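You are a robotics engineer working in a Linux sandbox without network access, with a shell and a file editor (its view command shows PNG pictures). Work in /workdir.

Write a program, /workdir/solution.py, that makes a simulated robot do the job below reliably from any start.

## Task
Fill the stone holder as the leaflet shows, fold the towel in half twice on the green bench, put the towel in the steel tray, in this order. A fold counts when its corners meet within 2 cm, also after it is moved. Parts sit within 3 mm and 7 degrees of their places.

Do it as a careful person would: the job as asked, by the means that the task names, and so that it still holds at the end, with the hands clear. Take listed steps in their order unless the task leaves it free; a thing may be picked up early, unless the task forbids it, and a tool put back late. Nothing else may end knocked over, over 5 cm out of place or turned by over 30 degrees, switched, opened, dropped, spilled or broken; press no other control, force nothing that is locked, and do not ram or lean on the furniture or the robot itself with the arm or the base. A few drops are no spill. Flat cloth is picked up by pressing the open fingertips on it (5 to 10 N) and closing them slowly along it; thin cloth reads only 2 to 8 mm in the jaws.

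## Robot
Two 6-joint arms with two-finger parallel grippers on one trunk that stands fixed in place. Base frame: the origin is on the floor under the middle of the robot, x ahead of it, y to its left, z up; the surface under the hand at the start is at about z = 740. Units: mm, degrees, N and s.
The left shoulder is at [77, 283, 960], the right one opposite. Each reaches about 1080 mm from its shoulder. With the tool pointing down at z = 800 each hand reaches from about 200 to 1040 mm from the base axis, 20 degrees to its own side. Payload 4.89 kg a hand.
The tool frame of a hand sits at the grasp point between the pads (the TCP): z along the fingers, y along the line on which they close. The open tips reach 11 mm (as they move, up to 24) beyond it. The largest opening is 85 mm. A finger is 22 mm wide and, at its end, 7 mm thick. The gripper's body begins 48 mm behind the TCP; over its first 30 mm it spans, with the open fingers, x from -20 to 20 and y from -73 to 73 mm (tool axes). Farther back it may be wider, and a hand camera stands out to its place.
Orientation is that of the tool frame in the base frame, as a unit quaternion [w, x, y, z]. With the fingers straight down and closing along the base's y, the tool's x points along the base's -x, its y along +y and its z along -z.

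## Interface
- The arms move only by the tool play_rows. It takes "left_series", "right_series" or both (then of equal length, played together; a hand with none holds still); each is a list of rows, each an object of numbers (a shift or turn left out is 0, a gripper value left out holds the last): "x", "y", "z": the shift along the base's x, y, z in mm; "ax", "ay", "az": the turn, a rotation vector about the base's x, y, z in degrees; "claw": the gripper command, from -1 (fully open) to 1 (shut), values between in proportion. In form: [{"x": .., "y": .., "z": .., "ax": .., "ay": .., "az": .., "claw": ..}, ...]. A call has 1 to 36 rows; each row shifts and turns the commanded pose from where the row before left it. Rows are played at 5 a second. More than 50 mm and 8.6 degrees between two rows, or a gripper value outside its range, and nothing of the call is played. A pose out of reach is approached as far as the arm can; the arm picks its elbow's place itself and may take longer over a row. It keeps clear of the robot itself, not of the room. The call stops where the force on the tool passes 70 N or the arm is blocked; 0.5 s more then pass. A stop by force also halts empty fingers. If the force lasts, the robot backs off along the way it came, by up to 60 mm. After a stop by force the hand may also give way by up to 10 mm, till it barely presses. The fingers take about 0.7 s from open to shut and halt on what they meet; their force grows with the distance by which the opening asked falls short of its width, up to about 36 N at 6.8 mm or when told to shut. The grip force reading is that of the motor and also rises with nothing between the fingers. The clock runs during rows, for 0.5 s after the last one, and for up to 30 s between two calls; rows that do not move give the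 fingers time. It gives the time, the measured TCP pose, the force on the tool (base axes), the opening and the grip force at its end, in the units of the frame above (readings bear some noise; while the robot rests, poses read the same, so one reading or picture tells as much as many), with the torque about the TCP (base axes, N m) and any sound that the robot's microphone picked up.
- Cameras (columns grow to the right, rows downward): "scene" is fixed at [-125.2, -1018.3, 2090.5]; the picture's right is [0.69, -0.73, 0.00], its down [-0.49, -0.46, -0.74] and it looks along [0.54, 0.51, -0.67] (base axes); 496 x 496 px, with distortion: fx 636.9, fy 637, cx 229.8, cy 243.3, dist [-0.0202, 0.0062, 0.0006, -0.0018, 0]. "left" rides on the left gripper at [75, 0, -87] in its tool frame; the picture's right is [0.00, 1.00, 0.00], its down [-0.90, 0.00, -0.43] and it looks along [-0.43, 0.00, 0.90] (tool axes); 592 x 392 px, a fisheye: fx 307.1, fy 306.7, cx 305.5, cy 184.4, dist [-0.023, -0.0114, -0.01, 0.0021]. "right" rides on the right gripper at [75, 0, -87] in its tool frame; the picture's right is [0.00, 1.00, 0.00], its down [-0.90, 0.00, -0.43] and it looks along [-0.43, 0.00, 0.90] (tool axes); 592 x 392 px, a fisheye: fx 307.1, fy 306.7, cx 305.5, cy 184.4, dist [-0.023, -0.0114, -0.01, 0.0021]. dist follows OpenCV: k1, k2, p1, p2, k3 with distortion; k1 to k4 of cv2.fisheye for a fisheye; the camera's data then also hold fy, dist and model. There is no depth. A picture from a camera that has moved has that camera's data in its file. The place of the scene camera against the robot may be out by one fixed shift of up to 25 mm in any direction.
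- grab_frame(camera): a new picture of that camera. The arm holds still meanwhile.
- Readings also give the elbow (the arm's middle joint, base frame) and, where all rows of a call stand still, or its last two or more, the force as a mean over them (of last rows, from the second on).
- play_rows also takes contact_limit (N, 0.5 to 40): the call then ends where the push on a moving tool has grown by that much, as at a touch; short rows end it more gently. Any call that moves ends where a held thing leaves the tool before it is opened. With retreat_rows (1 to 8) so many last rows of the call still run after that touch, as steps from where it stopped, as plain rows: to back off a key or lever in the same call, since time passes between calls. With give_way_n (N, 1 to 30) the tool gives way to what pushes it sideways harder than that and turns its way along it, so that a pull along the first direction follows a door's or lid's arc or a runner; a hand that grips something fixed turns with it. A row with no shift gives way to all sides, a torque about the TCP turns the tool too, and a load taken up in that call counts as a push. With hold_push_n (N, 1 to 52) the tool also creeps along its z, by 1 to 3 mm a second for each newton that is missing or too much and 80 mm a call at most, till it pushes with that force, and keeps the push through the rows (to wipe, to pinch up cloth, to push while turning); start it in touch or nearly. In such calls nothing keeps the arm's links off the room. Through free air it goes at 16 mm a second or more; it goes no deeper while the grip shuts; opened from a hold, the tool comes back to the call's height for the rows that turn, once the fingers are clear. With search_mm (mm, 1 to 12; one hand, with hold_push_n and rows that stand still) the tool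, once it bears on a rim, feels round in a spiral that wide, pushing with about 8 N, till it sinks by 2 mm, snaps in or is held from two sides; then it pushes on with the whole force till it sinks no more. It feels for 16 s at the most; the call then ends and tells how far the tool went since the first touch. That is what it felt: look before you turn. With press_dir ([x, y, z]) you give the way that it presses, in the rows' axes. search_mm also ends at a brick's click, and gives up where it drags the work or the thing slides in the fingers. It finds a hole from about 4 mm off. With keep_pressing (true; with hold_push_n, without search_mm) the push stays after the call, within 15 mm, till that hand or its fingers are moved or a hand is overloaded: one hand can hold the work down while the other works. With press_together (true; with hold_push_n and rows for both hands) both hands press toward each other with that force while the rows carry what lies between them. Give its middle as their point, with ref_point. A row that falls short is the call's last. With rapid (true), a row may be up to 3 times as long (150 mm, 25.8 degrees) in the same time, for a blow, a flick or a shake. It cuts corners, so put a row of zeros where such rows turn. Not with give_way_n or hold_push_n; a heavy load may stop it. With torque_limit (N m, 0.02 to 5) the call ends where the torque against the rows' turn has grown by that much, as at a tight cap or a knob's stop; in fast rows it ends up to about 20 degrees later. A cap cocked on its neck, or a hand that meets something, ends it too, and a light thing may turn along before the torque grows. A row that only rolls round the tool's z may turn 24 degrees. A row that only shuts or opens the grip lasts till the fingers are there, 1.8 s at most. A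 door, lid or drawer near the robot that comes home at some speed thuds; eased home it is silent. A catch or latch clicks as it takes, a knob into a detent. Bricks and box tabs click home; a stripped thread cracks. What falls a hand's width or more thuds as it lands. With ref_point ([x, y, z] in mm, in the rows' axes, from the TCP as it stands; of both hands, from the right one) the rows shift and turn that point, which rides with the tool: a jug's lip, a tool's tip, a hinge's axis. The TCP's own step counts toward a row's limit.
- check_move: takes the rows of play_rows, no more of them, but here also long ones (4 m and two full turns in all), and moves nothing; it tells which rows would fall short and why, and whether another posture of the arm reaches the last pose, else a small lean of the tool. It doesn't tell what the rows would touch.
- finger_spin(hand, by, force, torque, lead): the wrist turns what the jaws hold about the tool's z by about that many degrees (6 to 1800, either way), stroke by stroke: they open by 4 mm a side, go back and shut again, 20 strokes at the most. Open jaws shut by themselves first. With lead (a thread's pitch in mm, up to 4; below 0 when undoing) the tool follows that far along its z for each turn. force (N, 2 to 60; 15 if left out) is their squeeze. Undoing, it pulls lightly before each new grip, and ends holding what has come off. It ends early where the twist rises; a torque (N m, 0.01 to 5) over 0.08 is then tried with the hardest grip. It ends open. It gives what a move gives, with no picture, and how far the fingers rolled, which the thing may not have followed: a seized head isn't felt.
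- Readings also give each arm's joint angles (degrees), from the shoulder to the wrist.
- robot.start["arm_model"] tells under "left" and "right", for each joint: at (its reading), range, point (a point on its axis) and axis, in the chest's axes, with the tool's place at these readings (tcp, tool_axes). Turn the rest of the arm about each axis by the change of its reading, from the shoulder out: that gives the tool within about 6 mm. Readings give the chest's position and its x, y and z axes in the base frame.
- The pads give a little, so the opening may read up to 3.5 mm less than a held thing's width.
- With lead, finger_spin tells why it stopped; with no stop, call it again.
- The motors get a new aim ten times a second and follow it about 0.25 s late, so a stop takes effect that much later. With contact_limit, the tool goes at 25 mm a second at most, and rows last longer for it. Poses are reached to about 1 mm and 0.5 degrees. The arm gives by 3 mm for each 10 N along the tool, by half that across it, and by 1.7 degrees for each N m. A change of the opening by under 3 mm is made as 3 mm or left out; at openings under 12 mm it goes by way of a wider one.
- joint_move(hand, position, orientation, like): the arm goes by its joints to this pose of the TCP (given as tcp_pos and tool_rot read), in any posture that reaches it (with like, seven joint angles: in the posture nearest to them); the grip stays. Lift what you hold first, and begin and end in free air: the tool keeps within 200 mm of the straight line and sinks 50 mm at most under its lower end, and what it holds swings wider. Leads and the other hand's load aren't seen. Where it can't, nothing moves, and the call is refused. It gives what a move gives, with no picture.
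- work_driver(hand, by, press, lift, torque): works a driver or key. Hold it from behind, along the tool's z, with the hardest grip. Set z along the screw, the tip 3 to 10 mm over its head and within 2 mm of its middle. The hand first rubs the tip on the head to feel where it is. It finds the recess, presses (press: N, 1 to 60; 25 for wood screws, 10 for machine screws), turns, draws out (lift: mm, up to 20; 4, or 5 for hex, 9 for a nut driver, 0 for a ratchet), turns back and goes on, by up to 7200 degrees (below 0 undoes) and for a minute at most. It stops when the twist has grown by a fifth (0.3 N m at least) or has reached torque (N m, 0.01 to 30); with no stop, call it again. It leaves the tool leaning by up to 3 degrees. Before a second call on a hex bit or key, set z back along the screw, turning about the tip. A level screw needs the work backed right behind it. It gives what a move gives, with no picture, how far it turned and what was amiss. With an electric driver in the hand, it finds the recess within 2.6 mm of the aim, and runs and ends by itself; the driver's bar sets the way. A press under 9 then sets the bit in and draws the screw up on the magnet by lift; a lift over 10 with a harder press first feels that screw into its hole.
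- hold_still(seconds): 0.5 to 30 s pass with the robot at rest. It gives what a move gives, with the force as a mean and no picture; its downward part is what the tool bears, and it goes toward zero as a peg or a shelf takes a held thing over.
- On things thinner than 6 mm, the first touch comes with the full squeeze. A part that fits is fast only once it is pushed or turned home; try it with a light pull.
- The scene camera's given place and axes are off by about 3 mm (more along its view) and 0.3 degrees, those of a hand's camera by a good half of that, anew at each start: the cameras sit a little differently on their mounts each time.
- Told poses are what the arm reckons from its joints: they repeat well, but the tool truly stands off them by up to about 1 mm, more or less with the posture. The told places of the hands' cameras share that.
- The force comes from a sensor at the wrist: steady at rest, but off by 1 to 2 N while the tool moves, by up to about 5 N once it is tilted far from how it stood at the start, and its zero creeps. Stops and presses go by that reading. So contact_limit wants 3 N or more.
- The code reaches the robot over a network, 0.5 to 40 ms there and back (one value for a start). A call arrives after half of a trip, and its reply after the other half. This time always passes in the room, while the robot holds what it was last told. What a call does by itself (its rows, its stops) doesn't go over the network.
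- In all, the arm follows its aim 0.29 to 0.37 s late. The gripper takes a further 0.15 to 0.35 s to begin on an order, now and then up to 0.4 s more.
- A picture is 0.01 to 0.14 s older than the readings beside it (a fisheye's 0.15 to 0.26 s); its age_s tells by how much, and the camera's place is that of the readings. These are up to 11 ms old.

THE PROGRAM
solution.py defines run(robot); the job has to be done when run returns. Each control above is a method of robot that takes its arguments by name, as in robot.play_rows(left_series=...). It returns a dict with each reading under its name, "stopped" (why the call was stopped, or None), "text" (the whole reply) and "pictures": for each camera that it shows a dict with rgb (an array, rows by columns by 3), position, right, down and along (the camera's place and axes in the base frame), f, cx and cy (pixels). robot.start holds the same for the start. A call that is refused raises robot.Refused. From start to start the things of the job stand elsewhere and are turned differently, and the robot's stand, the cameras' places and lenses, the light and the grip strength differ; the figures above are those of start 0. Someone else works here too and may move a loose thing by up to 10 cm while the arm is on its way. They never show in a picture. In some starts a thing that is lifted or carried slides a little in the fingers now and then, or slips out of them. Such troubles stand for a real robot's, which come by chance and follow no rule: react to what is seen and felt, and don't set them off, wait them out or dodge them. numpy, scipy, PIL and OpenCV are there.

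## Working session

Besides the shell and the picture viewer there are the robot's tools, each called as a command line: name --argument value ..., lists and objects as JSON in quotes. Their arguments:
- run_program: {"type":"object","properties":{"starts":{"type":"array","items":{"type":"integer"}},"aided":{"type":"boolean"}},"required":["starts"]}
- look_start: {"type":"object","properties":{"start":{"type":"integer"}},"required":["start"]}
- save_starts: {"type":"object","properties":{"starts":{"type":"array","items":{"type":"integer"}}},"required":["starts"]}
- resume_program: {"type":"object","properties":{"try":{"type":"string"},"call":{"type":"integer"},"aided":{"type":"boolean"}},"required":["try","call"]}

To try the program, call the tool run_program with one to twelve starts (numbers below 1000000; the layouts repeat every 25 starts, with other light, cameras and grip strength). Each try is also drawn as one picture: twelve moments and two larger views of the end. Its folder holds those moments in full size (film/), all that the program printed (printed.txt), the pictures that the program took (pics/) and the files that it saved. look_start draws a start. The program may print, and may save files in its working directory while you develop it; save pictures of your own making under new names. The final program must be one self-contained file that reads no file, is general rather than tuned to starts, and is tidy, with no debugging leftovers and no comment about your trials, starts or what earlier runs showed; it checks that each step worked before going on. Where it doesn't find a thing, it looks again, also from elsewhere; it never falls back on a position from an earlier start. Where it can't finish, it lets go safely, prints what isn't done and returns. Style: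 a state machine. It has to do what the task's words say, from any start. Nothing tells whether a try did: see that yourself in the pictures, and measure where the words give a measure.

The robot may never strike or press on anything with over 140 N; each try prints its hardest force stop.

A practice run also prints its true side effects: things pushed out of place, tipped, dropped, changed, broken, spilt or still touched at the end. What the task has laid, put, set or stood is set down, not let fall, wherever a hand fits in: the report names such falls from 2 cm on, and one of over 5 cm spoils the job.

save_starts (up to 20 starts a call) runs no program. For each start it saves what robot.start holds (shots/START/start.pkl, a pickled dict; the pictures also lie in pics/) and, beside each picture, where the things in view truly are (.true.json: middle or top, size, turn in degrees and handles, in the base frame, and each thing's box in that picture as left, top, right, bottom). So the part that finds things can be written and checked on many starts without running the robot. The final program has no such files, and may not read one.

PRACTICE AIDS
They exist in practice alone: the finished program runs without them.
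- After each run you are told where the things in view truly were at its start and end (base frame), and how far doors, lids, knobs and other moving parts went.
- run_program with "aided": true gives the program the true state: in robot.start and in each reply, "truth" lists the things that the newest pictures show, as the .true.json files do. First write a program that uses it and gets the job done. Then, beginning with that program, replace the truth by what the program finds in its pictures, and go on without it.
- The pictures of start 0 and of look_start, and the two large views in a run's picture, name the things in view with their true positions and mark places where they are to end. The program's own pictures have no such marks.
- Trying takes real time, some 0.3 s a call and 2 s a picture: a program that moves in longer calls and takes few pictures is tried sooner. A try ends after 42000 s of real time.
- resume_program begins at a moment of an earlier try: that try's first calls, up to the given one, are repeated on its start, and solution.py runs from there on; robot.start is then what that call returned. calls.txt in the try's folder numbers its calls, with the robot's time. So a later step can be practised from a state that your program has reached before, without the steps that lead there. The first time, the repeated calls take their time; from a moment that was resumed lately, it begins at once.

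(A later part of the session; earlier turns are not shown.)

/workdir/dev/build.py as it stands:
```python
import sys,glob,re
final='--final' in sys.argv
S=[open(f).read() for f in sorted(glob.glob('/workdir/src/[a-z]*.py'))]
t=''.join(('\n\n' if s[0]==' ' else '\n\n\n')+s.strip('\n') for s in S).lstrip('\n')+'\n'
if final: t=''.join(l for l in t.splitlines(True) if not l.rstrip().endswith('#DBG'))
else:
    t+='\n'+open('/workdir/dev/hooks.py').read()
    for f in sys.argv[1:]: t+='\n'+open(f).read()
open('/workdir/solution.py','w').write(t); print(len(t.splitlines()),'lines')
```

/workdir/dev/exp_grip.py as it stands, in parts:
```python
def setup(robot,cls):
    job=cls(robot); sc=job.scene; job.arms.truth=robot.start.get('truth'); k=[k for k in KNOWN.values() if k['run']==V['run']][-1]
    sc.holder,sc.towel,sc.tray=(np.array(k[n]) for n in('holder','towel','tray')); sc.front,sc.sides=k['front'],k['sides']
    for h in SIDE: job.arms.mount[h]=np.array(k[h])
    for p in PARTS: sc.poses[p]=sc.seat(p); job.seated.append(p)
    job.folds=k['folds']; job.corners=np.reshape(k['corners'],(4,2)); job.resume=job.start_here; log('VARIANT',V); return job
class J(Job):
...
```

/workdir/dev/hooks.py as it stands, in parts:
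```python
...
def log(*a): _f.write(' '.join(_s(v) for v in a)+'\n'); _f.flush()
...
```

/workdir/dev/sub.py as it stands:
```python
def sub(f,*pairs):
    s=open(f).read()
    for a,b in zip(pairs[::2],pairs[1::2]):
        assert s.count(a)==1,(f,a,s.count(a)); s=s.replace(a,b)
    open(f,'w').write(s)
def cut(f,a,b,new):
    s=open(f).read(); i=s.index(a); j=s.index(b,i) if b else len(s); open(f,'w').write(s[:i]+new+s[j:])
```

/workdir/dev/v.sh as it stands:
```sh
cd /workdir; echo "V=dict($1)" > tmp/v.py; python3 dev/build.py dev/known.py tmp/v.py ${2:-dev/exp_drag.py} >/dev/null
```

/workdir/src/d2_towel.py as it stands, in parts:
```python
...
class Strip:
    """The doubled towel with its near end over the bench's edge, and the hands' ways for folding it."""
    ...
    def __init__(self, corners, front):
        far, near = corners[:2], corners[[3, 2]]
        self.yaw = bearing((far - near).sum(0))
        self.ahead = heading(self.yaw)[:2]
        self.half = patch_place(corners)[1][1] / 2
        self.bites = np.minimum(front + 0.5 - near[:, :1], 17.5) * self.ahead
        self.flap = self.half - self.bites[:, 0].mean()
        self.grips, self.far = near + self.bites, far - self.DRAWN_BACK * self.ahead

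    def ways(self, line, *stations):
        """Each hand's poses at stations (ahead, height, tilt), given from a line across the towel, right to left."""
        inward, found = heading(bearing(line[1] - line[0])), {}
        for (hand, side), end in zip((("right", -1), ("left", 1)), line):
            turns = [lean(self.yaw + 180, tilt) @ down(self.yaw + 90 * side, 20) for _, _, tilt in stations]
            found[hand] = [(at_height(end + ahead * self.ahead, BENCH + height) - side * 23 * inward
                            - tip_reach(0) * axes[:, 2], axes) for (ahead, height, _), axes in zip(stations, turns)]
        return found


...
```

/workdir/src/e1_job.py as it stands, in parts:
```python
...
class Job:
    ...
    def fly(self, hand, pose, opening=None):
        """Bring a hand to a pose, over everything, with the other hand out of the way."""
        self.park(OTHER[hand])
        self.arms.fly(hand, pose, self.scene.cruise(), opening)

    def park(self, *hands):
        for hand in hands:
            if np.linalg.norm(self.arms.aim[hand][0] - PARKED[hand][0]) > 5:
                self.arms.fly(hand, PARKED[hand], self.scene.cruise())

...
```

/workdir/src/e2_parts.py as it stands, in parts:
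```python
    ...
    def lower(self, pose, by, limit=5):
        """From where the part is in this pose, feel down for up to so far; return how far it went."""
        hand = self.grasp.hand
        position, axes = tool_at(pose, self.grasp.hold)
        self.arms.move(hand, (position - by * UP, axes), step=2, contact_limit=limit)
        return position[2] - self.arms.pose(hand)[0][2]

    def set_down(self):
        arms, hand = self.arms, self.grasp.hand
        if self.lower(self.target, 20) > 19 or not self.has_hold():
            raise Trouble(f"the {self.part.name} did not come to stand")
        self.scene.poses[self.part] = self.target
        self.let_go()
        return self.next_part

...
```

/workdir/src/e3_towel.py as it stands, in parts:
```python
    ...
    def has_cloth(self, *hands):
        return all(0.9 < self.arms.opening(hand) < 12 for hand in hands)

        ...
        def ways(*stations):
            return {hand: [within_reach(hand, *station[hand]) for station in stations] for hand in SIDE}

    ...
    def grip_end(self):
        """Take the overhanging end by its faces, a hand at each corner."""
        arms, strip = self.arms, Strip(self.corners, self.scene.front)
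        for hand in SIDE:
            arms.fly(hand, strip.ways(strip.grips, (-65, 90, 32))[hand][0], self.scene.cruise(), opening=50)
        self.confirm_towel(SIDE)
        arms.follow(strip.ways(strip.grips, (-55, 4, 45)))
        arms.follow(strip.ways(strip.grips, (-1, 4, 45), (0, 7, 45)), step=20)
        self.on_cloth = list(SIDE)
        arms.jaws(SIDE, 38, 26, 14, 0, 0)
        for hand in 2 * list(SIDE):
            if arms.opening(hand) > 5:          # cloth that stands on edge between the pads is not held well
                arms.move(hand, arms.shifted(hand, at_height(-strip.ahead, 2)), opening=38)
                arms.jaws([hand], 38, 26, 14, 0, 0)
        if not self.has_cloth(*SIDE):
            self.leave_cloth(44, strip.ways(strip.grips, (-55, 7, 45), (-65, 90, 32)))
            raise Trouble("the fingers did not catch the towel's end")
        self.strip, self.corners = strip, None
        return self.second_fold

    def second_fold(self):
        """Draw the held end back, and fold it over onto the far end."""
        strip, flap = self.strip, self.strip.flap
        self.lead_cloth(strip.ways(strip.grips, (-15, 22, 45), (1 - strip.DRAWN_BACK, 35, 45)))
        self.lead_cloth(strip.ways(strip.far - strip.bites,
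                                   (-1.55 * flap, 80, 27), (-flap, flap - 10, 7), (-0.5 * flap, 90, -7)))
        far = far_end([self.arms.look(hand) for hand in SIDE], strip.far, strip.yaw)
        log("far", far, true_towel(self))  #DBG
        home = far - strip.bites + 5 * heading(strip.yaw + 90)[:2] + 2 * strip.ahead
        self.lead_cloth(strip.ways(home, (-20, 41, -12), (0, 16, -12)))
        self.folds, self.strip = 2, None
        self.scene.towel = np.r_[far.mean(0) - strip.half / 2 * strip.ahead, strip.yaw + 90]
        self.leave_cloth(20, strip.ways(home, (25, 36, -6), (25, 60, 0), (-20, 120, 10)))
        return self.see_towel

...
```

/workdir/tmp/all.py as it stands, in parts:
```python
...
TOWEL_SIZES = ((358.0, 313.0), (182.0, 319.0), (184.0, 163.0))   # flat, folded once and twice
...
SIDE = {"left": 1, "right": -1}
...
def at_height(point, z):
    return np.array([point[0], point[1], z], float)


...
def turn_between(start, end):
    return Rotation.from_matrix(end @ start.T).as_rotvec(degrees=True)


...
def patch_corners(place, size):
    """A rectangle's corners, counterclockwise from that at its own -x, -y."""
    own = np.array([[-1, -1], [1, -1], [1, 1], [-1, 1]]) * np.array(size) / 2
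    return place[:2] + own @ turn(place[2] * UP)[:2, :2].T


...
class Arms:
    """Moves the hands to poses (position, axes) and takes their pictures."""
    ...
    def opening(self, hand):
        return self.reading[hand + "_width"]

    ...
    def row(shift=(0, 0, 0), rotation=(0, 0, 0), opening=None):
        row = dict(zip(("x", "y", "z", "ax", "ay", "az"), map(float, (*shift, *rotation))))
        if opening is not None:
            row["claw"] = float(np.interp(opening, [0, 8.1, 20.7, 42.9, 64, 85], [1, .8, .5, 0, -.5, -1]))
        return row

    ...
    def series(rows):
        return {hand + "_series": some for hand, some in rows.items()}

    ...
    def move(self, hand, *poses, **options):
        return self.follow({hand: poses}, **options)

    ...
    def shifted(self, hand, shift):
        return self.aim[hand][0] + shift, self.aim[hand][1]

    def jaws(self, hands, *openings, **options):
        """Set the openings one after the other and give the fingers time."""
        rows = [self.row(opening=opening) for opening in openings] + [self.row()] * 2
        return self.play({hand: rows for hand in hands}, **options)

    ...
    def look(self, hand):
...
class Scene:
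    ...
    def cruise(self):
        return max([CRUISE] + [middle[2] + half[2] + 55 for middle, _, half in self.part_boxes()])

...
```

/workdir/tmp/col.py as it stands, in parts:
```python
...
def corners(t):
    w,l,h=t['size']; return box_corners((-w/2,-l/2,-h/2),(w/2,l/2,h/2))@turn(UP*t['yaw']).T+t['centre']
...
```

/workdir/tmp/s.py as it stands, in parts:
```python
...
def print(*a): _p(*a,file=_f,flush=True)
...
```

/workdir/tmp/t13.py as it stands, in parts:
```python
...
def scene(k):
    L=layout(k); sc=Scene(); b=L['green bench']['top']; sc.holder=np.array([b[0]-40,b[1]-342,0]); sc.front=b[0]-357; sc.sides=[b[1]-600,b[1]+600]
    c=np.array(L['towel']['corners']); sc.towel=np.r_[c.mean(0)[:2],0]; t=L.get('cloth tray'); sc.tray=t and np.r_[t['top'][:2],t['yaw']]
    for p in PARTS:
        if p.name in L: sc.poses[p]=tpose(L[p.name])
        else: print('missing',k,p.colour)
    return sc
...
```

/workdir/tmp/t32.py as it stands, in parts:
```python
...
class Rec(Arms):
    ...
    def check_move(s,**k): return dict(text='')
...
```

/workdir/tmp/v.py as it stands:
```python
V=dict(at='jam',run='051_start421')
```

resume_program --try "051_start421" --call 635

```text
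start 421: the program ran to its end; ended at 952 s after 107 calls; force stops 0; side effects: none; picture: runs/054_start421/film.png
truly, at the start (base frame, mm): coarse water stone middle [678.0, -173.0, 765.0], turned -79.0 degrees; medium water stone middle [671.0, -239.0, 765.0], turned -95.0 degrees; fine water stone middle [676.0, -288.0, 765.0], turned -86.0 degrees; leather strop middle [689.0, -340.0, 763.0], turned -94.0 degrees; long slip stone middle [689.0, -420.0, 762.0], turned -75.0 degrees; short slip stone middle [795.0, -425.0, 762.0], turned -103.0 degrees; rubbing stone middle [657.0, 259.0, 768.0], turned 110.0 degrees; polishing bar middle [721.0, 274.0, 771.0], turned -141.0 degrees; honing oil flask middle [671.0, 355.0, 790.0], turned -36.0 degrees; towel middle [844.0, 102.0, 742.0], its own corners [[667.0, 261.0, 741.0], [665.0, -52.0, 741.0], [1021.0, -56.0, 741.0], [1024.0, 256.0, 742.0]], 96% lying open; green bench top [935.0, 80.0, 740.0], turned -90.0 degrees; cloth tray top [906.0, 462.0, 744.0], turned -73.0 degrees
truly, at the end (base frame, mm): coarse water stone middle [895.0, -153.0, 773.0], turned -90.0 degrees; medium water stone middle [896.0, -201.0, 773.0], turned -90.0 degrees; fine water stone middle [896.0, -245.0, 773.0], turned -90.0 degrees; leather strop middle [895.0, -287.0, 771.0], turned -90.0 degrees; long slip stone middle [932.0, -327.0, 770.0], turned -90.0 degrees; short slip stone middle [846.0, -326.0, 770.0], turned -90.0 degrees; rubbing stone middle [837.0, -369.0, 775.0], turned 90.0 degrees; polishing bar middle [894.0, -371.0, 778.0], turned -90.0 degrees; honing oil flask middle [950.0, -369.0, 798.0], turned 12.0 degrees; towel middle [709.0, 72.0, 744.0], its own corners [[780.0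, 159.0, 746.0], [784.0, 155.0, 741.0], [785.0, 158.0, 743.0], [785.0, 164.0, 744.0]], 26% lying open; green bench top [935.0, 80.0, 740.0], turned -90.0 degrees; cloth tray top [906.0, 462.0, 744.0], turned -73.0 degrees; wax tin middle [780.0, -800.0, 752.0], turned -90.0 degrees
```

```bash
cd /workdir; grep -E "^(overhang|SETBACK)" runs/054_start421/log.txt | cut -c1-100; for r in 051_start452 048_start439 047_start407; do t=$(awk '/STATE second_fold/{f=1} f && /^play left.*right/{print $NF; exit}' runs/$r/log.txt); echo $r $t $(grep " $t s play_rows" runs/$r/calls.txt); done; sh dev/v.sh "at='jam',run='051_start421'" dev/exp_grip.py
```

```text
overhang 580.66 [30.88 29.18]
overhang 580.41 [21.74 19.55]
051_start452 852.1 640 852.1 s play_rows
048_start439 975
047_start407 694.5 444 694.5 s play_rows
```

resume_program --try "051_start421" --call 631

```text
start 421: the program ran to its end; ended at 872 s after 35 calls; force stops 0; side effects: none; picture: runs/055_start421/film.png
truly, at the start (base frame, mm): coarse water stone middle [678.0, -173.0, 765.0], turned -79.0 degrees; medium water stone middle [671.0, -239.0, 765.0], turned -95.0 degrees; fine water stone middle [676.0, -288.0, 765.0], turned -86.0 degrees; leather strop middle [689.0, -340.0, 763.0], turned -94.0 degrees; long slip stone middle [689.0, -420.0, 762.0], turned -75.0 degrees; short slip stone middle [795.0, -425.0, 762.0], turned -103.0 degrees; rubbing stone middle [657.0, 259.0, 768.0], turned 110.0 degrees; polishing bar middle [721.0, 274.0, 771.0], turned -141.0 degrees; honing oil flask middle [671.0, 355.0, 790.0], turned -36.0 degrees; towel middle [844.0, 102.0, 742.0], its own corners [[667.0, 261.0, 741.0], [665.0, -52.0, 741.0], [1021.0, -56.0, 741.0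], [1024.0, 256.0, 742.0]], 96% lying open; green bench top [935.0, 80.0, 740.0], turned -90.0 degrees; cloth tray top [906.0, 462.0, 744.0], turned -73.0 degrees
truly, at the end (base frame, mm): coarse water stone middle [895.0, -153.0, 773.0], turned -90.0 degrees; medium water stone middle [896.0, -201.0, 773.0], turned -90.0 degrees; fine water stone middle [896.0, -245.0, 773.0], turned -90.0 degrees; leather strop middle [895.0, -287.0, 771.0], turned -90.0 degrees; long slip stone middle [932.0, -327.0, 770.0], turned -90.0 degrees; short slip stone middle [846.0, -326.0, 770.0], turned -90.0 degrees; rubbing stone middle [837.0, -369.0, 775.0], turned 90.0 degrees; polishing bar middle [894.0, -371.0, 778.0], turned -90.0 degrees; honing oil flask middle [950.0, -369.0, 798.0], turned 12.0 degrees; towel middle [708.0, 49.0, 744.0], its own corners [[785.0, 136.0, 746.0], [780.0, 133.0, 741.0], [782.0, 134.0, 743.0], [787.0, 140.0, 744.0]], 26% lying open; green bench top [935.0, 80.0, 740.0], turned -90.0 degrees; cloth tray top [906.0, 462.0, 744.0], turned -73.0 degrees; wax tin middle [780.0, -800.0, 752.0], turned -90.0 degrees
```

```bash
cd /workdir; ls -d runs/05[3-9]* | tr '\n' ' '; grep -E "^(REGRIP|SETBACK)" runs/055_start421/log.txt; sh dev/v.sh "at='jam',run='051_start452'" dev/exp_grip.py
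```

```text
runs/053_start460 runs/054_start421 runs/055_start421 REGRIP 2.8
```

resume_program --try "051_start452" --call 640

```text
start 452: the program ran to its end; ended at 900 s after 38 calls; force stops 0; side effects: none; picture: runs/056_start452/film.png
truly, at the start (base frame, mm): coarse water stone middle [680.0, -268.0, 765.0], turned -68.0 degrees; medium water stone middle [714.0, -161.0, 765.0], turned -82.0 degrees; fine water stone middle [757.0, -530.0, 765.0], turned 80.0 degrees; leather strop middle [710.0, -374.0, 763.0], turned 80.0 degrees; long slip stone middle [744.0, -470.0, 762.0], turned 88.0 degrees; short slip stone middle [659.0, -465.0, 762.0], turned 55.0 degrees; rubbing stone middle [697.0, 347.0, 767.0], turned 175.0 degrees; polishing bar middle [688.0, 529.0, 770.0], turned 87.0 degrees; honing oil flask middle [641.0, 316.0, 790.0], turned -51.0 degrees; towel middle [805.0, 30.0, 742.0], its own corners [[628.0, 186.0, 741.0], [628.0, -126.0, 741.0], [983.0, -125.0, 741.0], [983.0, 186.0, 742.0]], 96% lying open; green bench top [935.0, 30.0, 740.0], turned -90.0 degrees; cloth tray top [869.0, 341.0, 744.0], turned -81.0 degrees; steel tray middle [869.0, 341.0, 751.0], turned -81.0 degrees
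truly, at the end (base frame, mm): coarse water stone middle [895.0, -202.0, 773.0], turned -90.0 degrees; medium water stone middle [896.0, -250.0, 773.0], turned -89.0 degrees; fine water stone middle [896.0, -294.0, 773.0], turned 90.0 degrees; leather strop middle [896.0, -336.0, 771.0], turned 91.0 degrees; long slip stone middle [933.0, -375.0, 770.0], turned 90.0 degrees; short slip stone middle [846.0, -376.0, 770.0], turned 91.0 degrees; rubbing stone middle [838.0, -420.0, 775.0], turned -90.0 degrees; polishing bar middle [894.0, -419.0, 778.0], turned 90.0 degrees; honing oil flask middle [952.0, -420.0, 798.0], turned -75.0 degrees; towel middle [705.0, 9.0, 744.0], its own corners [[778.0, 100.0, 745.0], [779.0, 92.0, 741.0], [781.0, 93.0, 743.0], [780.0, 101.0, 743.0]], 26% lying open; green bench top [935.0, 30.0, 740.0], turned -90.0 degrees; cloth tray top [869.0, 341.0, 744.0], turned -81.0 degrees
```

```bash
cd /workdir && export OMP_NUM_THREADS=1; grep -E "^(REGRIP|SETBACK)" runs/056_start452/log.txt; python3 dev/build.py --final; awk 'length>120{print FILENAME": "FNR": "length}' solution.py; grep -nE "log\(|TAG|truth|DBG|note_view" solution.py; python3 -m pyflakes solution.py 2>&1 | head; python3 - <<'E'
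import ast,re
s=open('/workdir/solution.py').read(); t=ast.parse(s)
names=[n.name for n in ast.walk(t) if isinstance(n,(ast.FunctionDef,ast.ClassDef))]+[x.id for n in t.body if isinstance(n,ast.Assign) for y in n.targets for x in ast.walk(y) if isinstance(x,ast.Name)]+[a.asname or a.name for n in t.body if isinstance(n,(ast.Import,ast.ImportFrom)) for a in n.names]
print('unused',[n for n in names if len(re.findall(r'\b'+n+r'\b',s))<2])
for f in ast.walk(t):
    if isinstance(f,ast.FunctionDef):
        st={n.id for n in ast.walk(f) if isinstance(n,ast.Name) and isinstance(n.ctx,ast.Store)}|{a.arg for a in f.args.args}
        ld={n.id for n in ast.walk(f) if isinstance(n,ast.Name) and isinstance(n.ctx,ast.Load)}
        u=st-ld-{'_','self'}
        if u: print(f.name,u)
E
cat dev/build.py; cat src/b1_view.py src/z_run.py
```

```text
REGRIP 9.5
REGRIP 10.9
1982 lines
277:        return np.log(self.smooth / self.gain + 3).astype(np.float32).transpose(2, 0, 1)
296:            red, green, blue = np.log(rgb + 4 + 0.12 * rgb.max(1, keepdims=True)).T
465:        light, seen = drape(view, np.log(view.rgb[..., 0] + 10), plan.xy, HOLDER_TOP)
python3.13: No module named pyflakes
unused []
set_down {'arms', 'hand'}
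import sys,glob,re
final='--final' in sys.argv
S=[open(f).read() for f in sorted(glob.glob('/workdir/src/[a-z]*.py'))]
t=''.join(('\n\n' if s[0]==' ' else '\n\n\n')+s.strip('\n') for s in S).lstrip('\n')+'\n'
if final: t=''.join(l for l in t.splitlines(True) if not l.rstrip().endswith('#DBG'))
else:
    t+='\n'+open('/workdir/dev/hooks.py').read()
    for f in sys.argv[1:]: t+='\n'+open(f).read()
open('/workdir/solution.py','w').write(t); print(len(t.splitlines()),'lines')
# ---------------------------------------------------------------- pictures

COLOURS = {                                     # in full light and in the shade, where they look richer
    "bench": ((112, 145, 110), (112, 145, 115)), "wood": ((232, 197, 139), (246, 197, 129)),
    "white": ((240, 234, 222), (237, 234, 210)), "black": ((68, 68, 67), (66, 68, 68)),
    "blue": ((90, 122, 163), (98, 122, 159)), "red": ((191, 84, 66), (188, 84, 62)),
    "yellow": ((229, 205, 96), (249, 205, 86)), "brown": ((135, 81, 59), (126, 81, 57)),
    "green": ((88, 158, 94), (86, 158, 96)), "pink": ((244, 165, 173), (273, 165, 176)),
    "orange": ((205, 110, 28), (184, 110, 41)),
}
BENCH_GREEN = np.array(COLOURS["bench"][0], float)
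LIGHT_FROM_ABOVE = ((1.03, 1.04, 1.03), (.93, .91, .91), (.77, .76, .75), (.62, .63, .62), (.6, .55, .54),
                    (.47, .47, .48), (.34, .35, .4), (.35, .34, .33), (.23, .24, .26), (.26, .24, .23), (.14, .15, .18))
LIGHT_FROM_AROUND = ((1.31, 1.34, 1.29), (.46, .42, .38), (.33, .27, .2), (.24, .24, .2), (.27, .24, .12),
                     (.21, .15, .11), (.13, .12, .11), (.16, .11, .07))


def box_corners(low, high):
    return np.array([[x, y, z] for x in (low[0], high[0]) for y in (low[1], high[1])
                     for z in (low[2], high[2])], float)


class View:
    """A hand camera's picture. mount: shift (mm) and turn (degrees) of the camera, in its own axes."""

    def __init__(self, picture, tool, opening, mount):
        self.rgb = np.asarray(picture["rgb"], np.float32)
        self.told_place = np.array(picture["position"], float)
        u, _, vt = np.linalg.svd(np.column_stack([picture[k] for k in ("right", "down", "along")]))
        self.told_axes = u @ vt
        self.focal = np.array([picture["f"], picture["fy"]])
        self.middle = np.array([picture["cx"], picture["cy"]])
        self.dist = list(picture["dist"])
        self.tool, self.opening = tool, opening
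        self.remount(mount)
        self.free = self.not_gripper()

    def remount(self, mount):
        self.place = self.told_place + self.told_axes @ mount[:3]
        self.axes = self.told_axes @ turn(mount[3:])

    def bend(self, angle):
        return angle * np.polyval(self.dist[::-1] + [1], angle ** 2)

    def project(self, points):
        local = (np.asarray(points, float) - self.place) @ self.axes
        off_axis = np.hypot(local[..., :1], local[..., 1:2]) + 1e-9
        angle = np.minimum(np.arctan2(off_axis, local[..., 2:]), 1.45)
        return self.middle + self.focal * self.bend(angle) * local[..., :2] / off_axis

    def sample(self, image, pixels):
        pixels = np.asarray(pixels, np.float32)
        return cv2.remap(image, pixels[..., 0], pixels[..., 1], cv2.INTER_LINEAR)

    def shows(self, point):
        return self.sample(self.free.astype(np.float32), self.project(point)[None, None])[0, 0] > 0.99

    def cover(self, corners, grow=0):
        """The pixels that a convex body with these corners covers."""
        share = np.linspace(0, 1, 9)[:, None, None, None]
        pixels = self.project(corners[:, None] * share + corners[None] * (1 - share)).reshape(-1, 2)
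        mask = np.zeros(self.rgb.shape[:2], np.uint8)
        cv2.fillConvexPoly(mask, cv2.convexHull(np.round(pixels * 16).astype(np.int32)), 1, shift=4)
        return cv2.dilate(mask, np.ones((2 * grow + 1,) * 2, np.uint8)) > 0

    def not_gripper(self):
        """Where the picture shows the room: inside the lens's circle and clear of the hand."""
        rows, columns = np.indices(self.rgb.shape[:2])
        free = np.hypot(columns - self.middle[0], rows - self.middle[1]) < 0.96 * self.focal[0]
        free &= np.pad(np.ones((rows.shape[0] - 4, rows.shape[1] - 4), bool), 2)
        gap, tip = self.opening / 2, tip_reach(self.opening)
        bodies = [box_corners((-20, -40, -75), (20, 40, -53))]
        for s in (-1, 1):
            knuckle = box_corners((-15, s * (gap + 1), tip - 56), (15, s * (gap + 23), tip - 41))
            bodies += [box_corners((-11.5, s * gap, tip - 40), (11.5, s * (gap + 8), tip)),
                       np.vstack([box_corners((-7, s * gap, tip - 40), (7, s * (gap + 13), tip - 22)), knuckle]),
                       np.vstack([knuckle, box_corners((-15, s * 10, -80), (15, s * (56 + gap / 3), -58))])]
        for corners in bodies:
            free &= ~self.cover(self.tool[0] + corners @ self.tool[1].T, grow=4)
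        return free

    @cached_property
    def gain(self):
        """The camera's exposure and colour cast, told by how the lit bench looks."""
        pixels = self.smooth[self.free]
        red, green, blue = pixels.T
        pixels = pixels[(green > 1.1 * red) & (green < 1.6 * red) & (green > 1.1 * blue)]
        unclipped = pixels[pixels[:, 1] < 250]
        if len(unclipped) < 300:
            return np.ones(3)
        bright = np.percentile(unclipped[:, 1], [70, 95])
        tint = np.median(unclipped[(unclipped[:, 1] >= bright[0]) & (unclipped[:, 1] <= bright[1])], 0)
        return tint * np.percentile(pixels[:, 0], 82) / tint[0] / BENCH_GREEN

    @cached_property
    def smooth(self):
        return cv2.GaussianBlur(self.rgb, (0, 0), 0.9)

    @cached_property
    def balanced(self):
        """The logarithms of red, green and blue, rid of the camera's exposure and colour cast."""
        return np.log(self.smooth / self.gain + 3).astype(np.float32).transpose(2, 0, 1)

    @cached_property
    def greenness(self):
        """From -1 to 1: whether a pixel is as green as the bench is in any light or shade."""
        red, green, blue = self.balanced
        margin = np.minimum(green - (red + blue) / 2 - 0.105, green - red)
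        return np.clip(margin / 0.04 - (self.smooth[..., 0] > 248) * 9, -1, 1).astype(np.float32)

    @cached_property
    def entries(self):
        """Each pixel's entry in the tables of likeness."""
        return np.round(np.sqrt(self.smooth / 255) * 47).astype(np.int32) @ np.array([48 * 48, 48, 1], np.int32)

    @cached_property
    def likeness(self):
        """For each colour, how well every RGB value fits it under some light."""
        def tones(rgb):
            rgb = np.minimum(rgb, 255)
            red, green, blue = np.log(rgb + 4 + 0.12 * rgb.max(1, keepdims=True)).T
            return np.stack([red - green, blue - green, 0.12 * (red + green + blue)], -1)

        levels = (np.arange(48) / 47) ** 2 * 255
        table = np.stack(np.meshgrid(levels, levels, levels, indexing="ij"), -1).reshape(-1, 3)
        seen, blur = tones(table), 0.055 + 1.0 / (table.mean(1) + 5)
        fits = {}
        for name, (lit, shaded) in COLOURS.items():
            lights = np.array(LIGHT_FROM_ABOVE + (() if name == "bench" else LIGHT_FROM_AROUND))
            shade = np.clip((1 - lights.mean(1, keepdims=True)) / 0.6, 0, 1)
            looks = self.gain * lights * ((1 - shade) * lit + shade * shaded)
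            nearest = np.min([((seen - tone) ** 2).sum(1) for tone in tones(looks)], 0)
            fits[name] = ((1 + nearest / blur ** 2 / 4) ** -4).astype(np.float32)
        return fits

    def evidence(self, colour):
        """From -1 to 1: how much each pixel speaks for a thing of this colour; 0 where it is hidden."""
        fits = self.likeness
        rivals = [fit * (1 if name == "bench" else 0.1 if {name, colour} == {"black", "white"} else 0.4)
                  for name, fit in fits.items() if name != colour]
        rest = np.max(rivals, 0) + 0.002
        return ((fits[colour] - rest) / (fits[colour] + rest)).astype(np.float32)[self.entries] * self.free


def run(robot):
    Job(robot).run()
```

```bash
cd /workdir && cat src/b2_fit.py
```

```text
def drape(view, image, xy, z):
    """A one-channel image as it lies at height z on a grid of points, and where that is in sight."""
    pixels = view.project(np.dstack([xy, np.full(xy.shape[:2], z)]))
    return view.sample(image, pixels), view.sample(view.free.astype(np.float32), pixels) > 0.99


class Plan:
    """A level grid over a stretch of the bench, on which pictures are laid together."""

    CELL = 2.0

    def __init__(self, low, high):
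        steps = [np.arange(a, b, self.CELL) for a, b in zip(low[:2], high[:2])]
        self.xy = np.stack(np.meshgrid(*steps, indexing="ij"), -1)

    def match(self, layer, stencil, radius, angles):
        """Where a stencil, given in a thing's own axes, fits best: score, x, y and turn."""
        steps = np.arange(-(radius // self.CELL), radius // self.CELL + 1) * self.CELL
        x, y = np.meshgrid(steps, steps, indexing="ij")
        best = (-np.inf,)
        for angle in angles:
            c, s, _ = heading(angle)
            kernel = stencil(c * x + s * y, c * y - s * x).astype(np.float32)
            score = cv2.filter2D(layer.astype(np.float32), -1, kernel, borderType=cv2.BORDER_CONSTANT)
            cell = np.unravel_index(score.argmax(), score.shape)
            best = max(best, (float(score[cell]), *self.xy[cell], float(angle)))
        return best


def inside(u, v, length, width):
    """How far points lie inside a rectangle about the origin."""
    return np.minimum(length / 2 - np.abs(u), width / 2 - np.abs(v))


def line(start, end, spacing=5.0, margin=2.5):
    """Points along an edge, each with the edge's direction."""
    start, end = np.asarray(start, float), np.asarray(end, float)
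    length = np.linalg.norm(end - start)
    way = (end - start) / length
    steps = np.linspace(margin, length - margin, max(3, round(length / spacing)))
    return np.stack([start + steps[:, None] * way, np.tile(way, (len(steps), 1))], 1)


def rectangle(length, width, z=0.0, **options):
    corners = np.array([[-1, -1, 0], [1, -1, 0], [1, 1, 0], [-1, 1, 0]]) * [length / 2, width / 2, 0] + z * UP
    return np.vstack([line(corners[k - 1], corners[k], **options) for k in range(4)])


def circle(diameter, z=0.0, count=24):
    angles = np.arange(count) * 360 / count
    return np.array([[heading(a) * diameter / 2 + z * UP, heading(a + 90)] for a in angles])


def placed(edges, position, axes):
    return edges @ axes.T + [position, np.zeros(3)]


def snap(view, edges, reach, bright_left=False):
    """Seek each edge point's counterpart in the picture, up to reach pixels across the edge.

    Returns which points are in sight, which were found, their pixels and the edges' normals.
    """
    pixels = view.project(edges[:, 0])
    along = view.project(edges[:, 0] + edges[:, 1]) - pixels
    along /= np.linalg.norm(along, axis=1, keepdims=True) + 1e-9
    normal = along[:, ::-1] * [1, -1]
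    steps = np.arange(-reach - 3, reach + 3.1, 0.5)
    across = pixels[:, None] + steps[:, None] * normal[:, None]
    profile = np.mean([view.sample(view.rgb, across + k * along[:, None]) for k in range(-2, 3)], 0)
    slope = 2 * gaussian_filter1d(profile, 1.6, axis=1, order=1)
    strength = slope[..., 0] if bright_left else np.linalg.norm(slope, axis=2)
    level = gaussian_filter1d(profile.max(2), 4, axis=1) + 25
    peaks = (strength >= np.roll(strength, 1, 1)) & (strength > np.roll(strength, -1, 1)) & (np.abs(steps) <= reach)
    contrast = peaks * strength / level
    each = np.arange(len(edges))
    best = (np.minimum(contrast, 0.12) * (1 - 0.4 * np.abs(steps) / reach) + 0.05 * contrast).argmax(1)
    best = np.clip(best, 1, len(steps) - 2)
    before, at, after = (strength[each, best + k] for k in (-1, 0, 1))
    offset = steps[best] + 0.25 * (after - before) / np.maximum(2 * at - before - after, 1e-6)
    in_sight = (view.sample(view.free.astype(np.float32), across[:, [4, len(steps) // 2, -5]]) > 0.99).all(1)
    found = in_sight & (contrast[each, best] > 0.025)
    return in_sight, found, pixels + offset[:, None] * normal, normal


def fit_edges(views, model, guess, spread, reaches, bright_left=False):
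    """Fit a model's parameters, known to about spread, to the edges in the pictures.

    model(view, parameters) gives the edges that the view shows: points and directions.
    Returns the parameters and, for each view, the misses in pixels of the points in sight.
    """
    guess, spread = np.array(guess, float), np.array(spread, float)
    start = guess
    for reach in reaches:
        marks = [snap(view, model(view, start), reach, bright_left) for view in views]

        def misses(now, marks=marks):
            return [((view.project(model(view, now)[:, 0]) - pixels) * normal).sum(1)
                    for view, (_, _, pixels, normal) in zip(views, marks)]

        def cost(steps, scale=max(0.4, reach / 4)):
            miss = np.concatenate([m[mark[1]] for m, mark in zip(misses(guess + steps * spread), marks)])
            return np.r_[np.sign(miss) * np.sqrt(np.log1p((miss / scale) ** 2)), steps]

        start = guess + spread * least_squares(cost, (start - guess) / spread, max_nfev=12).x
    return start, [np.where(found, np.abs(miss), np.inf)[in_sight]
                   for miss, (in_sight, found, _, _) in zip(misses(start), marks)]


def agreement(misses, within=1.0):
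    """The share of edge points that the pictures bear out."""
    misses = np.concatenate(misses)
    return np.sum(misses < within) / max(len(misses), 12)


# ---------------------------------------------------------------- the holder

def holder_face(u, v):
    """Which points, in the holder's axes, belong to its top face."""
    face = inside(u, v, *HOLDER_SIZE) > 0
    for part in PARTS:
        a, b = u - part.pocket[0], v - part.pocket[1]
        depth = part.width / 2 - np.hypot(a, b) if part.round else inside(a, b, part.length, part.width)
        face &= depth < -POCKET_PLAY / 2
    return face


def holder_edges():
    """The rims of the top face, each running with the face on its left."""
    rims = [rectangle(*HOLDER_SIZE)]
    for part in PARTS:
        length, width = part.length + POCKET_PLAY, part.width + POCKET_PLAY
        rim = circle(width) if part.round else rectangle(length, width, spacing=4)
        rims.append(rim * [[1], [-1]] + [[*part.pocket, 0], [0, 0, 0]])
    return np.vstack(rims)


def relief(image):
    return cv2.GaussianBlur(image, (0, 0), 0.8) - cv2.GaussianBlur(image, (0, 0), 3)


def match_holder(views, low, high):
    """The holder's x, y and turn, by the pattern of its pockets; None if it is not there."""
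    plan = Plan(low, high)
    total, count = 0.0, 0
    for view in views:
        light, seen = drape(view, np.log(view.rgb[..., 0] + 10), plan.xy, HOLDER_TOP)
        total, count = total + np.tanh(relief(light) / 0.1) * seen, count + seen

    def stencil(u, v):
        pattern = relief(holder_face(u, v).astype(np.float32))
        return pattern / np.abs(pattern).sum()

    score, *place = plan.match(total / np.maximum(count, 1), stencil, 180, range(-12, 13, 2))
    log("holder", score, place)  #DBG
    return np.array(place) if score > 0.3 else None


def measure_holder(views, holder, known_to):
    """Refine the holder's x, y and turn together with the camera's mount; also rates the fit."""
    rims = holder_edges()

    def model(view, now):
        view.remount(now[4:10])
        edges = placed(rims, at_height(now, now[3]), turn(now[2] * UP))
        swell = now[10] * np.linalg.norm(edges[:, 0] - view.place, axis=1, keepdims=True) / view.focal[0]
        edges[:, 0] += swell * np.cross(edges[:, 1], UP)
        return edges

    guess = np.r_[holder, HOLDER_TOP, np.zeros(7)]
    spread = [*known_to, 0.1, 1.5, 1.5, 3, 0.3, 0.3, 0.3, 0.5]
    fitted, misses = fit_edges(views, model, guess, spread, (7, 5, 3, 2, 1.5), bright_left=True)
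    log("measured", fitted, [round(agreement([m], .6), 2) for m in misses])  #DBG
    return fitted[:3], fitted[4:10], min(agreement([some]) for some in misses)


# ---------------------------------------------------------------- bench, towel and tray

def seen_from_above(views, images, xy, z):
    """The images laid together on a grid, each counting most beneath its camera; 0 where nothing is seen."""
    total, count = 0.0, 0
    for view, image in zip(views, images):
        values, seen = drape(view, image, xy, z)
        weight = seen / (np.sum((xy - view.place[:2]) ** 2, axis=2) + 120 ** 2) ** 2
        total, count = total + values * weight, count + weight
    return total / (count + 1e-15)


def bare_bench(views, xy, z=BENCH):
    """From -1 to 1 on a grid of points: whether the bench's own top shows there."""
    return seen_from_above(views, [view.greenness for view in views], xy, z)


def find_bench(views, low, high):
    """The bench's front, right and left edges."""
    plan = Plan(low, high)
    bare = bare_bench(views, plan.xy)
    from_front = (bare[:, bare.mean(0) > 0].mean(1) + 0.5).cumsum()
    front = from_front.argmin()
    from_right = (bare[front:front + 100].mean(0) + 0.3).cumsum()
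    right = from_right[:len(from_right) // 2].argmin()
    left = right + from_right[right:].argmax()
    return plan.xy[front, 0, 0] + 1, plan.xy[0, right, 1] + 1, plan.xy[0, left, 1] + 1


def find_patch(plan, bare, size, angles):
    """A rectangle of this size that covers the bench: its x, y and turn, or None."""
    def stencil(u, v):
        depth = inside(u, v, *size)
        within, around = (depth > 2) & (depth < 40), (depth < -2) & (depth > -14)
        return (around / around.sum() - within / within.sum()) / 2

    score, *place = plan.match(bare, stencil, np.hypot(*size) / 2 + 16, angles)
    log("patch", size, score, place)  #DBG
    return np.array(place) if score > 0.5 else None


def patch_corners(place, size):
    """A rectangle's corners, counterclockwise from that at its own -x, -y."""
    own = np.array([[-1, -1], [1, -1], [1, 1], [-1, 1]]) * np.array(size) / 2
    return place[:2] + own @ turn(place[2] * UP)[:2, :2].T


def patch_place(corners):
    """The x, y and turn of the rectangle that these corners make, and its size."""
    along = (corners[1] + corners[2] - corners[0] - corners[3]) / 2
    across = (corners[2] + corners[3] - corners[0] - corners[1]) / 2
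    place = np.r_[corners.mean(0), bearing(along + [across[1], -across[0]])]
    return place, np.linalg.norm([along, across], axis=1)


def bench_begins(views, start, end, reach, z):
    """Where the bare bench begins on the right of a line: places along the line and how far out."""
    way = heading(bearing(end - start))[:2]
    along, out = np.arange(10, np.linalg.norm(end - start) - 9, 3), np.arange(-reach - 5, reach + 5.1, 0.5)
    bare = bare_bench(views, start + along[:, None, None] * way + out[:, None] * [way[1], -way[0]], z)
    step = cv2.filter2D(bare, -1, np.sign(np.arange(-10, 11))[None] / 20)[:, 10:-10]
    found = step.max(1) > 0.6
    return along[found], out[10:-10][step.argmax(1)][found]


def trace_side(views, start, end, reach, z):
    """The lines (point, direction) that a patch's side follows near its start and its end; None if it is not seen."""
    along, out = bench_begins(views, start, end, reach, z)
    length, way = np.linalg.norm(end - start), heading(bearing(end - start))[:2]
    if len(along) < 0.3 * length / 3:
        return None
    lines = []
    for at in (0, length):
        near = 0.03 + np.exp(-((along - at) / 90) ** 2)
        slope, offset = 0.0, np.median(out)
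        for scale in (6, 3, 1.5, 1.5):
            miss = (out - offset - slope * (along - at)) / scale
            slope, offset = np.polyfit(along - at, out, 1, w=np.sqrt(near / (1 + miss ** 2)))
        right = np.array([way[1], -way[0]])
        lines.append((start + at * way + offset * right, way + slope * right))
    return lines


def trace_patch(views, corners, z, reaches=(20, 7)):
    """The corners of a patch on the bench, from a guess. A side that is not seen goes with the opposite one."""
    for reach in reaches:
        sides = [trace_side(views, corners[k], corners[(k + 1) % 4], reach, z) for k in range(4)]
        for k in range(4):
            if sides[k] is None and sides[k - 2] is None:
                return None
            if sides[k] is None:
                across = corners[k] - corners[k - 1], corners[(k + 1) % 4] - corners[k - 2]
                sides[k] = [(point + step, way) for (point, way), step in zip(sides[k - 2][::-1], across)]
        corners = np.array([crossing(sides[k - 1][1], sides[k][0]) for k in range(4)])
    return corners


def crossing(first, second):
    return first[0] + first[1] * np.linalg.solve(np.column_stack([first[1], -second[1]]), second[0] - first[0])[0]
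```

```bash
cd /workdir && export OMP_NUM_THREADS=1; python3 - <<'E'
exec(open('dev/sub.py').read())
sub('src/d2_towel.py','''self.far = near + self.bites, far - self.DRAWN_BACK * self.ahead
''','''self.far = near + self.bites, far - self.DRAWN_BACK * self.ahead
        self.insets = dict.fromkeys(SIDE, 23.0)                     # of the fingers from the long sides
''','''BENCH + height) - side * 23 * inward
''','''BENCH + height) - side * self.insets[hand] * inward
''')
sub('src/e3_towel.py','''                arms.move(hand, arms.shifted(hand, at_height(-strip.ahead, 2)), opening=38)
                arms.jaws([hand], 38, 26, 14, 0, 0)
''','''                strip.insets[hand] += 7
                arms.jaws([hand], 44)
                arms.move(hand, *strip.ways(strip.grips, (-6, 5, 45), (0, 7, 45))[hand])
                arms.jaws([hand], 38, 26, 14, 0, 0)
''')
sub('src/e2_parts.py','''        arms, hand = self.arms, self.grasp.hand
        if self.lower(self.target''','''        if self.lower(self.target''')
sub('dev/exp_grip.py','''                arms.move(hand, arms.shifted(hand, at_height(-strip.ahead, 2)), opening=38)
''','''                strip.insets[hand] += 7
                arms.jaws([hand], 44)
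                arms.move(hand, *strip.ways(strip.grips, (-6, 5, 45), (0, 7, 45))[hand])
''')
E
sh dev/v.sh "at='jam',run='051_start452'" dev/exp_grip.py
```

```text
(no output)
```

resume_program --try "051_start452" --call 640

```text
start 452: the program ran to its end; ended at 908 s after 40 calls; force stops 0; side effects: none; picture: runs/057_start452/film.png
truly, at the start (base frame, mm): coarse water stone middle [680.0, -268.0, 765.0], turned -68.0 degrees; medium water stone middle [714.0, -161.0, 765.0], turned -82.0 degrees; fine water stone middle [757.0, -530.0, 765.0], turned 80.0 degrees; leather strop middle [710.0, -374.0, 763.0], turned 80.0 degrees; long slip stone middle [744.0, -470.0, 762.0], turned 88.0 degrees; short slip stone middle [659.0, -465.0, 762.0], turned 55.0 degrees; rubbing stone middle [697.0, 347.0, 767.0], turned 175.0 degrees; polishing bar middle [688.0, 529.0, 770.0], turned 87.0 degrees; honing oil flask middle [641.0, 316.0, 790.0], turned -51.0 degrees; towel middle [805.0, 30.0, 742.0], its own corners [[628.0, 186.0, 741.0], [628.0, -126.0, 741.0], [983.0, -125.0, 741.0], [983.0, 186.0, 742.0]], 96% lying open; green bench top [935.0, 30.0, 740.0], turned -90.0 degrees; cloth tray top [869.0, 341.0, 744.0], turned -81.0 degrees; steel tray middle [869.0, 341.0, 751.0], turned -81.0 degrees
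truly, at the end (base frame, mm): coarse water stone middle [895.0, -202.0, 773.0], turned -90.0 degrees; medium water stone middle [896.0, -250.0, 773.0], turned -89.0 degrees; fine water stone middle [896.0, -294.0, 773.0], turned 90.0 degrees; leather strop middle [896.0, -336.0, 771.0], turned 91.0 degrees; long slip stone middle [933.0, -375.0, 770.0], turned 90.0 degrees; short slip stone middle [846.0, -376.0, 770.0], turned 91.0 degrees; rubbing stone middle [838.0, -420.0, 775.0], turned -90.0 degrees; polishing bar middle [894.0, -419.0, 778.0], turned 90.0 degrees; honing oil flask middle [952.0, -420.0, 798.0], turned -75.0 degrees; towel middle [705.0, 6.0, 744.0], its own corners [[777.0, 98.0, 746.0], [779.0, 90.0, 741.0], [780.0, 91.0, 743.0], [780.0, 98.0, 744.0]], 26% lying open; green bench top [935.0, 30.0, 740.0], turned -90.0 degrees; cloth tray top [869.0, 341.0, 744.0], turned -81.0 degrees
```

```bash
cd /workdir; grep -E "^(REGRIP|SETBACK)" runs/057_start452/log.txt
```

```text
REGRIP 10
REGRIP 10.9
```

```bash
cd /workdir && python3 - <<'E'
s=open('/workdir/dev/exp_grip.py').read().split('class J')[0]
open('/workdir/dev/exp_jam.py','w').write(s+'''class J(Job):
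    def start_here(self):
        arms=self.arms; strip=Strip(self.corners,self.scene.front); h='right'
        strip.bites=(self.scene.front+.5-self.corners[[3,2]][:,:1])*strip.ahead; strip.grips=self.corners[[3,2]]+strip.bites
        arms.look(h)
        for st in V['tries']:
            arms.jaws([h],44,44); arms.move(h,*strip.ways(strip.grips,*st)[h],step=10); arms.look(h)
            arms.jaws([h],38,26,14,0,0); log('REGRIP',st,arms.opening(h)); arms.look(h)
def run(robot): setup(robot,J).run()
''')
E
sh dev/v.sh "run='051_start452',tries=[[(-6,7,45)],[(-6,7,45),(0,15,45)],[(0,7,45)],[(-3,7,58)]]" dev/exp_jam.py
```

```text
(no output)
```

resume_program --try "051_start452" --call 640

```text
start 452: the program ran to its end; ended at 895 s after 33 calls; force stops 0; side effects: stone towel is still touched; picture: runs/058_start452/film.png
truly, at the start (base frame, mm): coarse water stone middle [680.0, -268.0, 765.0], turned -68.0 degrees; medium water stone middle [714.0, -161.0, 765.0], turned -82.0 degrees; fine water stone middle [757.0, -530.0, 765.0], turned 80.0 degrees; leather strop middle [710.0, -374.0, 763.0], turned 80.0 degrees; long slip stone middle [744.0, -470.0, 762.0], turned 88.0 degrees; short slip stone middle [659.0, -465.0, 762.0], turned 55.0 degrees; rubbing stone middle [697.0, 347.0, 767.0], turned 175.0 degrees; polishing bar middle [688.0, 529.0, 770.0], turned 87.0 degrees; honing oil flask middle [641.0, 316.0, 790.0], turned -51.0 degrees; towel middle [805.0, 30.0, 742.0], its own corners [[628.0, 186.0, 741.0], [628.0, -126.0, 741.0], [983.0, -125.0, 741.0], [983.0, 186.0, 742.0]], 96% lying open; green bench top [935.0, 30.0, 740.0], turned -90.0 degrees; cloth tray top [869.0, 341.0, 744.0], turned -81.0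 degrees; steel tray middle [869.0, 341.0, 751.0], turned -81.0 degrees
truly, at the end (base frame, mm): coarse water stone middle [895.0, -202.0, 773.0], turned -90.0 degrees; medium water stone middle [896.0, -250.0, 773.0], turned -89.0 degrees; fine water stone middle [896.0, -294.0, 773.0], turned 90.0 degrees; leather strop middle [896.0, -336.0, 771.0], turned 91.0 degrees; long slip stone middle [933.0, -375.0, 770.0], turned 90.0 degrees; short slip stone middle [846.0, -376.0, 770.0], turned 91.0 degrees; rubbing stone middle [838.0, -420.0, 775.0], turned -90.0 degrees; polishing bar middle [894.0, -419.0, 778.0], turned 90.0 degrees; honing oil flask middle [952.0, -420.0, 798.0], turned -75.0 degrees; towel middle [718.0, 3.0, 742.0], its own corners [[568.0, 87.0, 756.0], [874.0, 90.0, 742.0], [876.0, 90.0, 743.0], [567.0, 87.0, 759.0]], 49% lying open; green bench top [935.0, 30.0, 740.0], turned -90.0 degrees; cloth tray top [869.0, 341.0, 744.0], turned -81.0 degrees; steel tray middle [869.0, 341.0, 751.0], turned -81.0 degrees
```

```bash
cd /workdir; grep -E "^(REGRIP|SETBACK)" runs/058_start452/log.txt; python3 - <<'E'
import cv2,glob,numpy as np
P=sorted(glob.glob('/workdir/runs/058_start452/pics/*.png'),key=lambda p:int(p.split('/')[-1].split('_')[0]))
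P=[p for p in P if not p.split('/')[-1].startswith('000')][-9:]
I=[cv2.resize(cv2.imread(p)[150:310,210:400],None,fx=1.8,fy=1.8,interpolation=cv2.INTER_CUBIC) for p in P]
I=[(255*(i/255.)**.7).astype(np.uint8) for i in I]
cv2.imwrite('/workdir/tmp/o.png',np.vstack([np.hstack(I[i:i+3]) for i in (0,3,6)]))
E
```

```text
REGRIP [[-6 7 45]] 0
REGRIP [[-6 7 45] [0 15 45]] 0
REGRIP [[0 7 45]] 4.4
REGRIP [[-3 7 58]] 2.7
```

View /workdir/tmp/o.png

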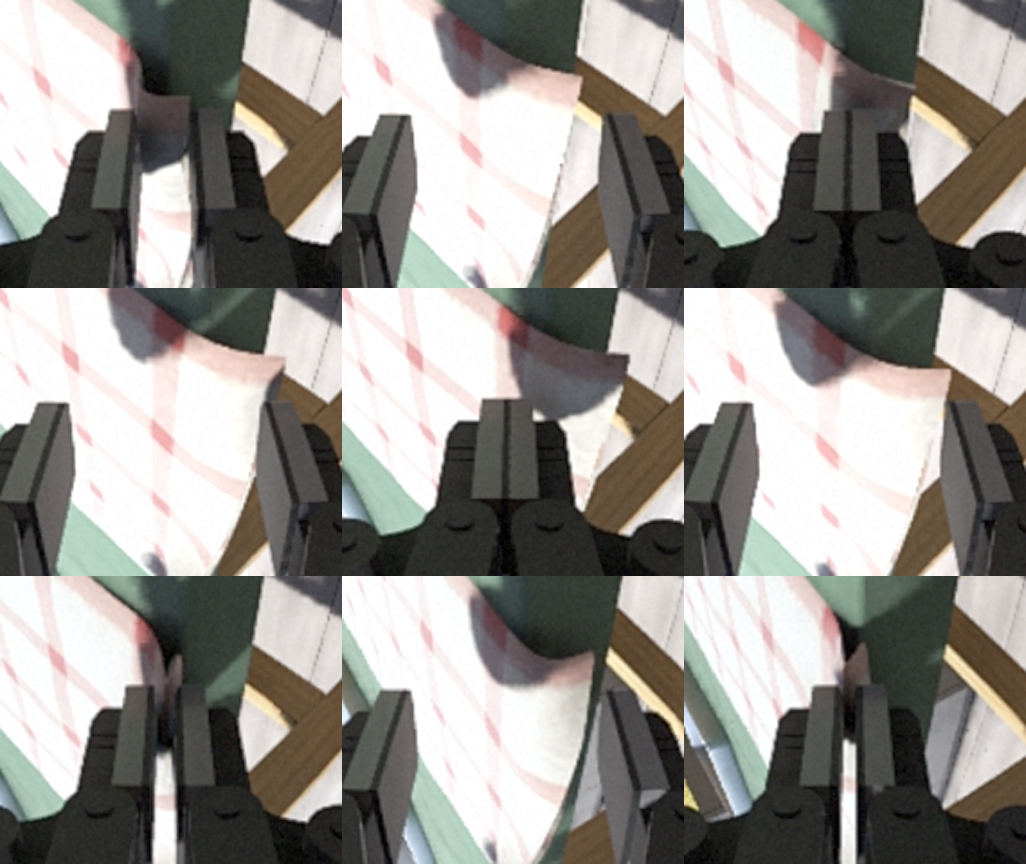

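```bash
cd /workdir && export OMP_NUM_THREADS=1; python3 - <<'E'
exec(open('dev/sub.py').read())
sub('src/d2_towel.py','''        self.insets = dict.fromkeys(SIDE, 23.0)                     # of the fingers from the long sides
''','','side * self.insets[hand] * inward','side * 23 * inward','np.minimum(front + 0.5 - near[:, :1], 17.5) * self.ahead','(front - 2 - near[:, :1]) * self.ahead')
f='src/e3_towel.py'
cut(f,'        for hand in 2 * list(SIDE):','        if not self.has_cloth(*SIDE):','')
sub(f,'''        """Take the overhanging end by its faces, a hand at each corner."""''','''        """Take the overhanging end by its faces, a hand at each corner, so flat that it does not stub on a pad."""''',
'(-55, 4, 45)','(-50, 4, 56)','(-1, 4, 45), (0, 7, 45)','(-1, 4, 56), (0, 7, 56)','(-55, 7, 45), (-65, 90, 32)','(-50, 7, 56), (-65, 90, 32)',
'(-15, 22, 45), (1 - strip.DRAWN_BACK, 35, 45)','(-15, 22, 50), (1 - strip.DRAWN_BACK, 35, 45)')
s=open('/workdir/dev/exp_grip.py').read().split('class J')[0]
open('/workdir/dev/exp_grip.py','w').write(s+'''class J(Job):
    def start_here(self):
        self.resume=self.see_towel; arms=self.arms; self.folds_seen=1
        if V.get('survey'):
            st=Strip(self.corners,self.scene.front)
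            for hand in SIDE: arms.fly(hand, st.ways(st.grips, (-65, 90, 32))[hand][0], self.scene.cruise(), opening=50)
            for front,mid,tilt in itertools.product((575,635),(-60,0,50,110),(56,62)):
                st=Strip(patch_corners(np.array([front-20+160,mid,90]),TOWEL_SIZES[1]),front); rows={}
                for h,way in st.ways(st.grips,(-65,90,32),(-50,4,tilt),(0,7,tilt),(-15,22,50),(-95,35,45),(-125,50,45)).items():
                    P=[arms.aim[h]]+way; rows[h]=[Arms.row((b[0]-a[0])/3,turn_between(a[1],b[1])/3) for a,b in zip(P,P[1:]) for _ in range(3)]
                log('SURVEY',front,mid,tilt,arms.robot.check_move(**arms.series(rows))['text'][:130].replace('\\n',' '))
        return self.grip_end
    def line_up(self): self.park(*SIDE)
def run(robot): setup(robot,J).run()
''')
E
sh dev/v.sh "survey=1,run='051_start452'" dev/exp_grip.py
```

```text
(no output)
```

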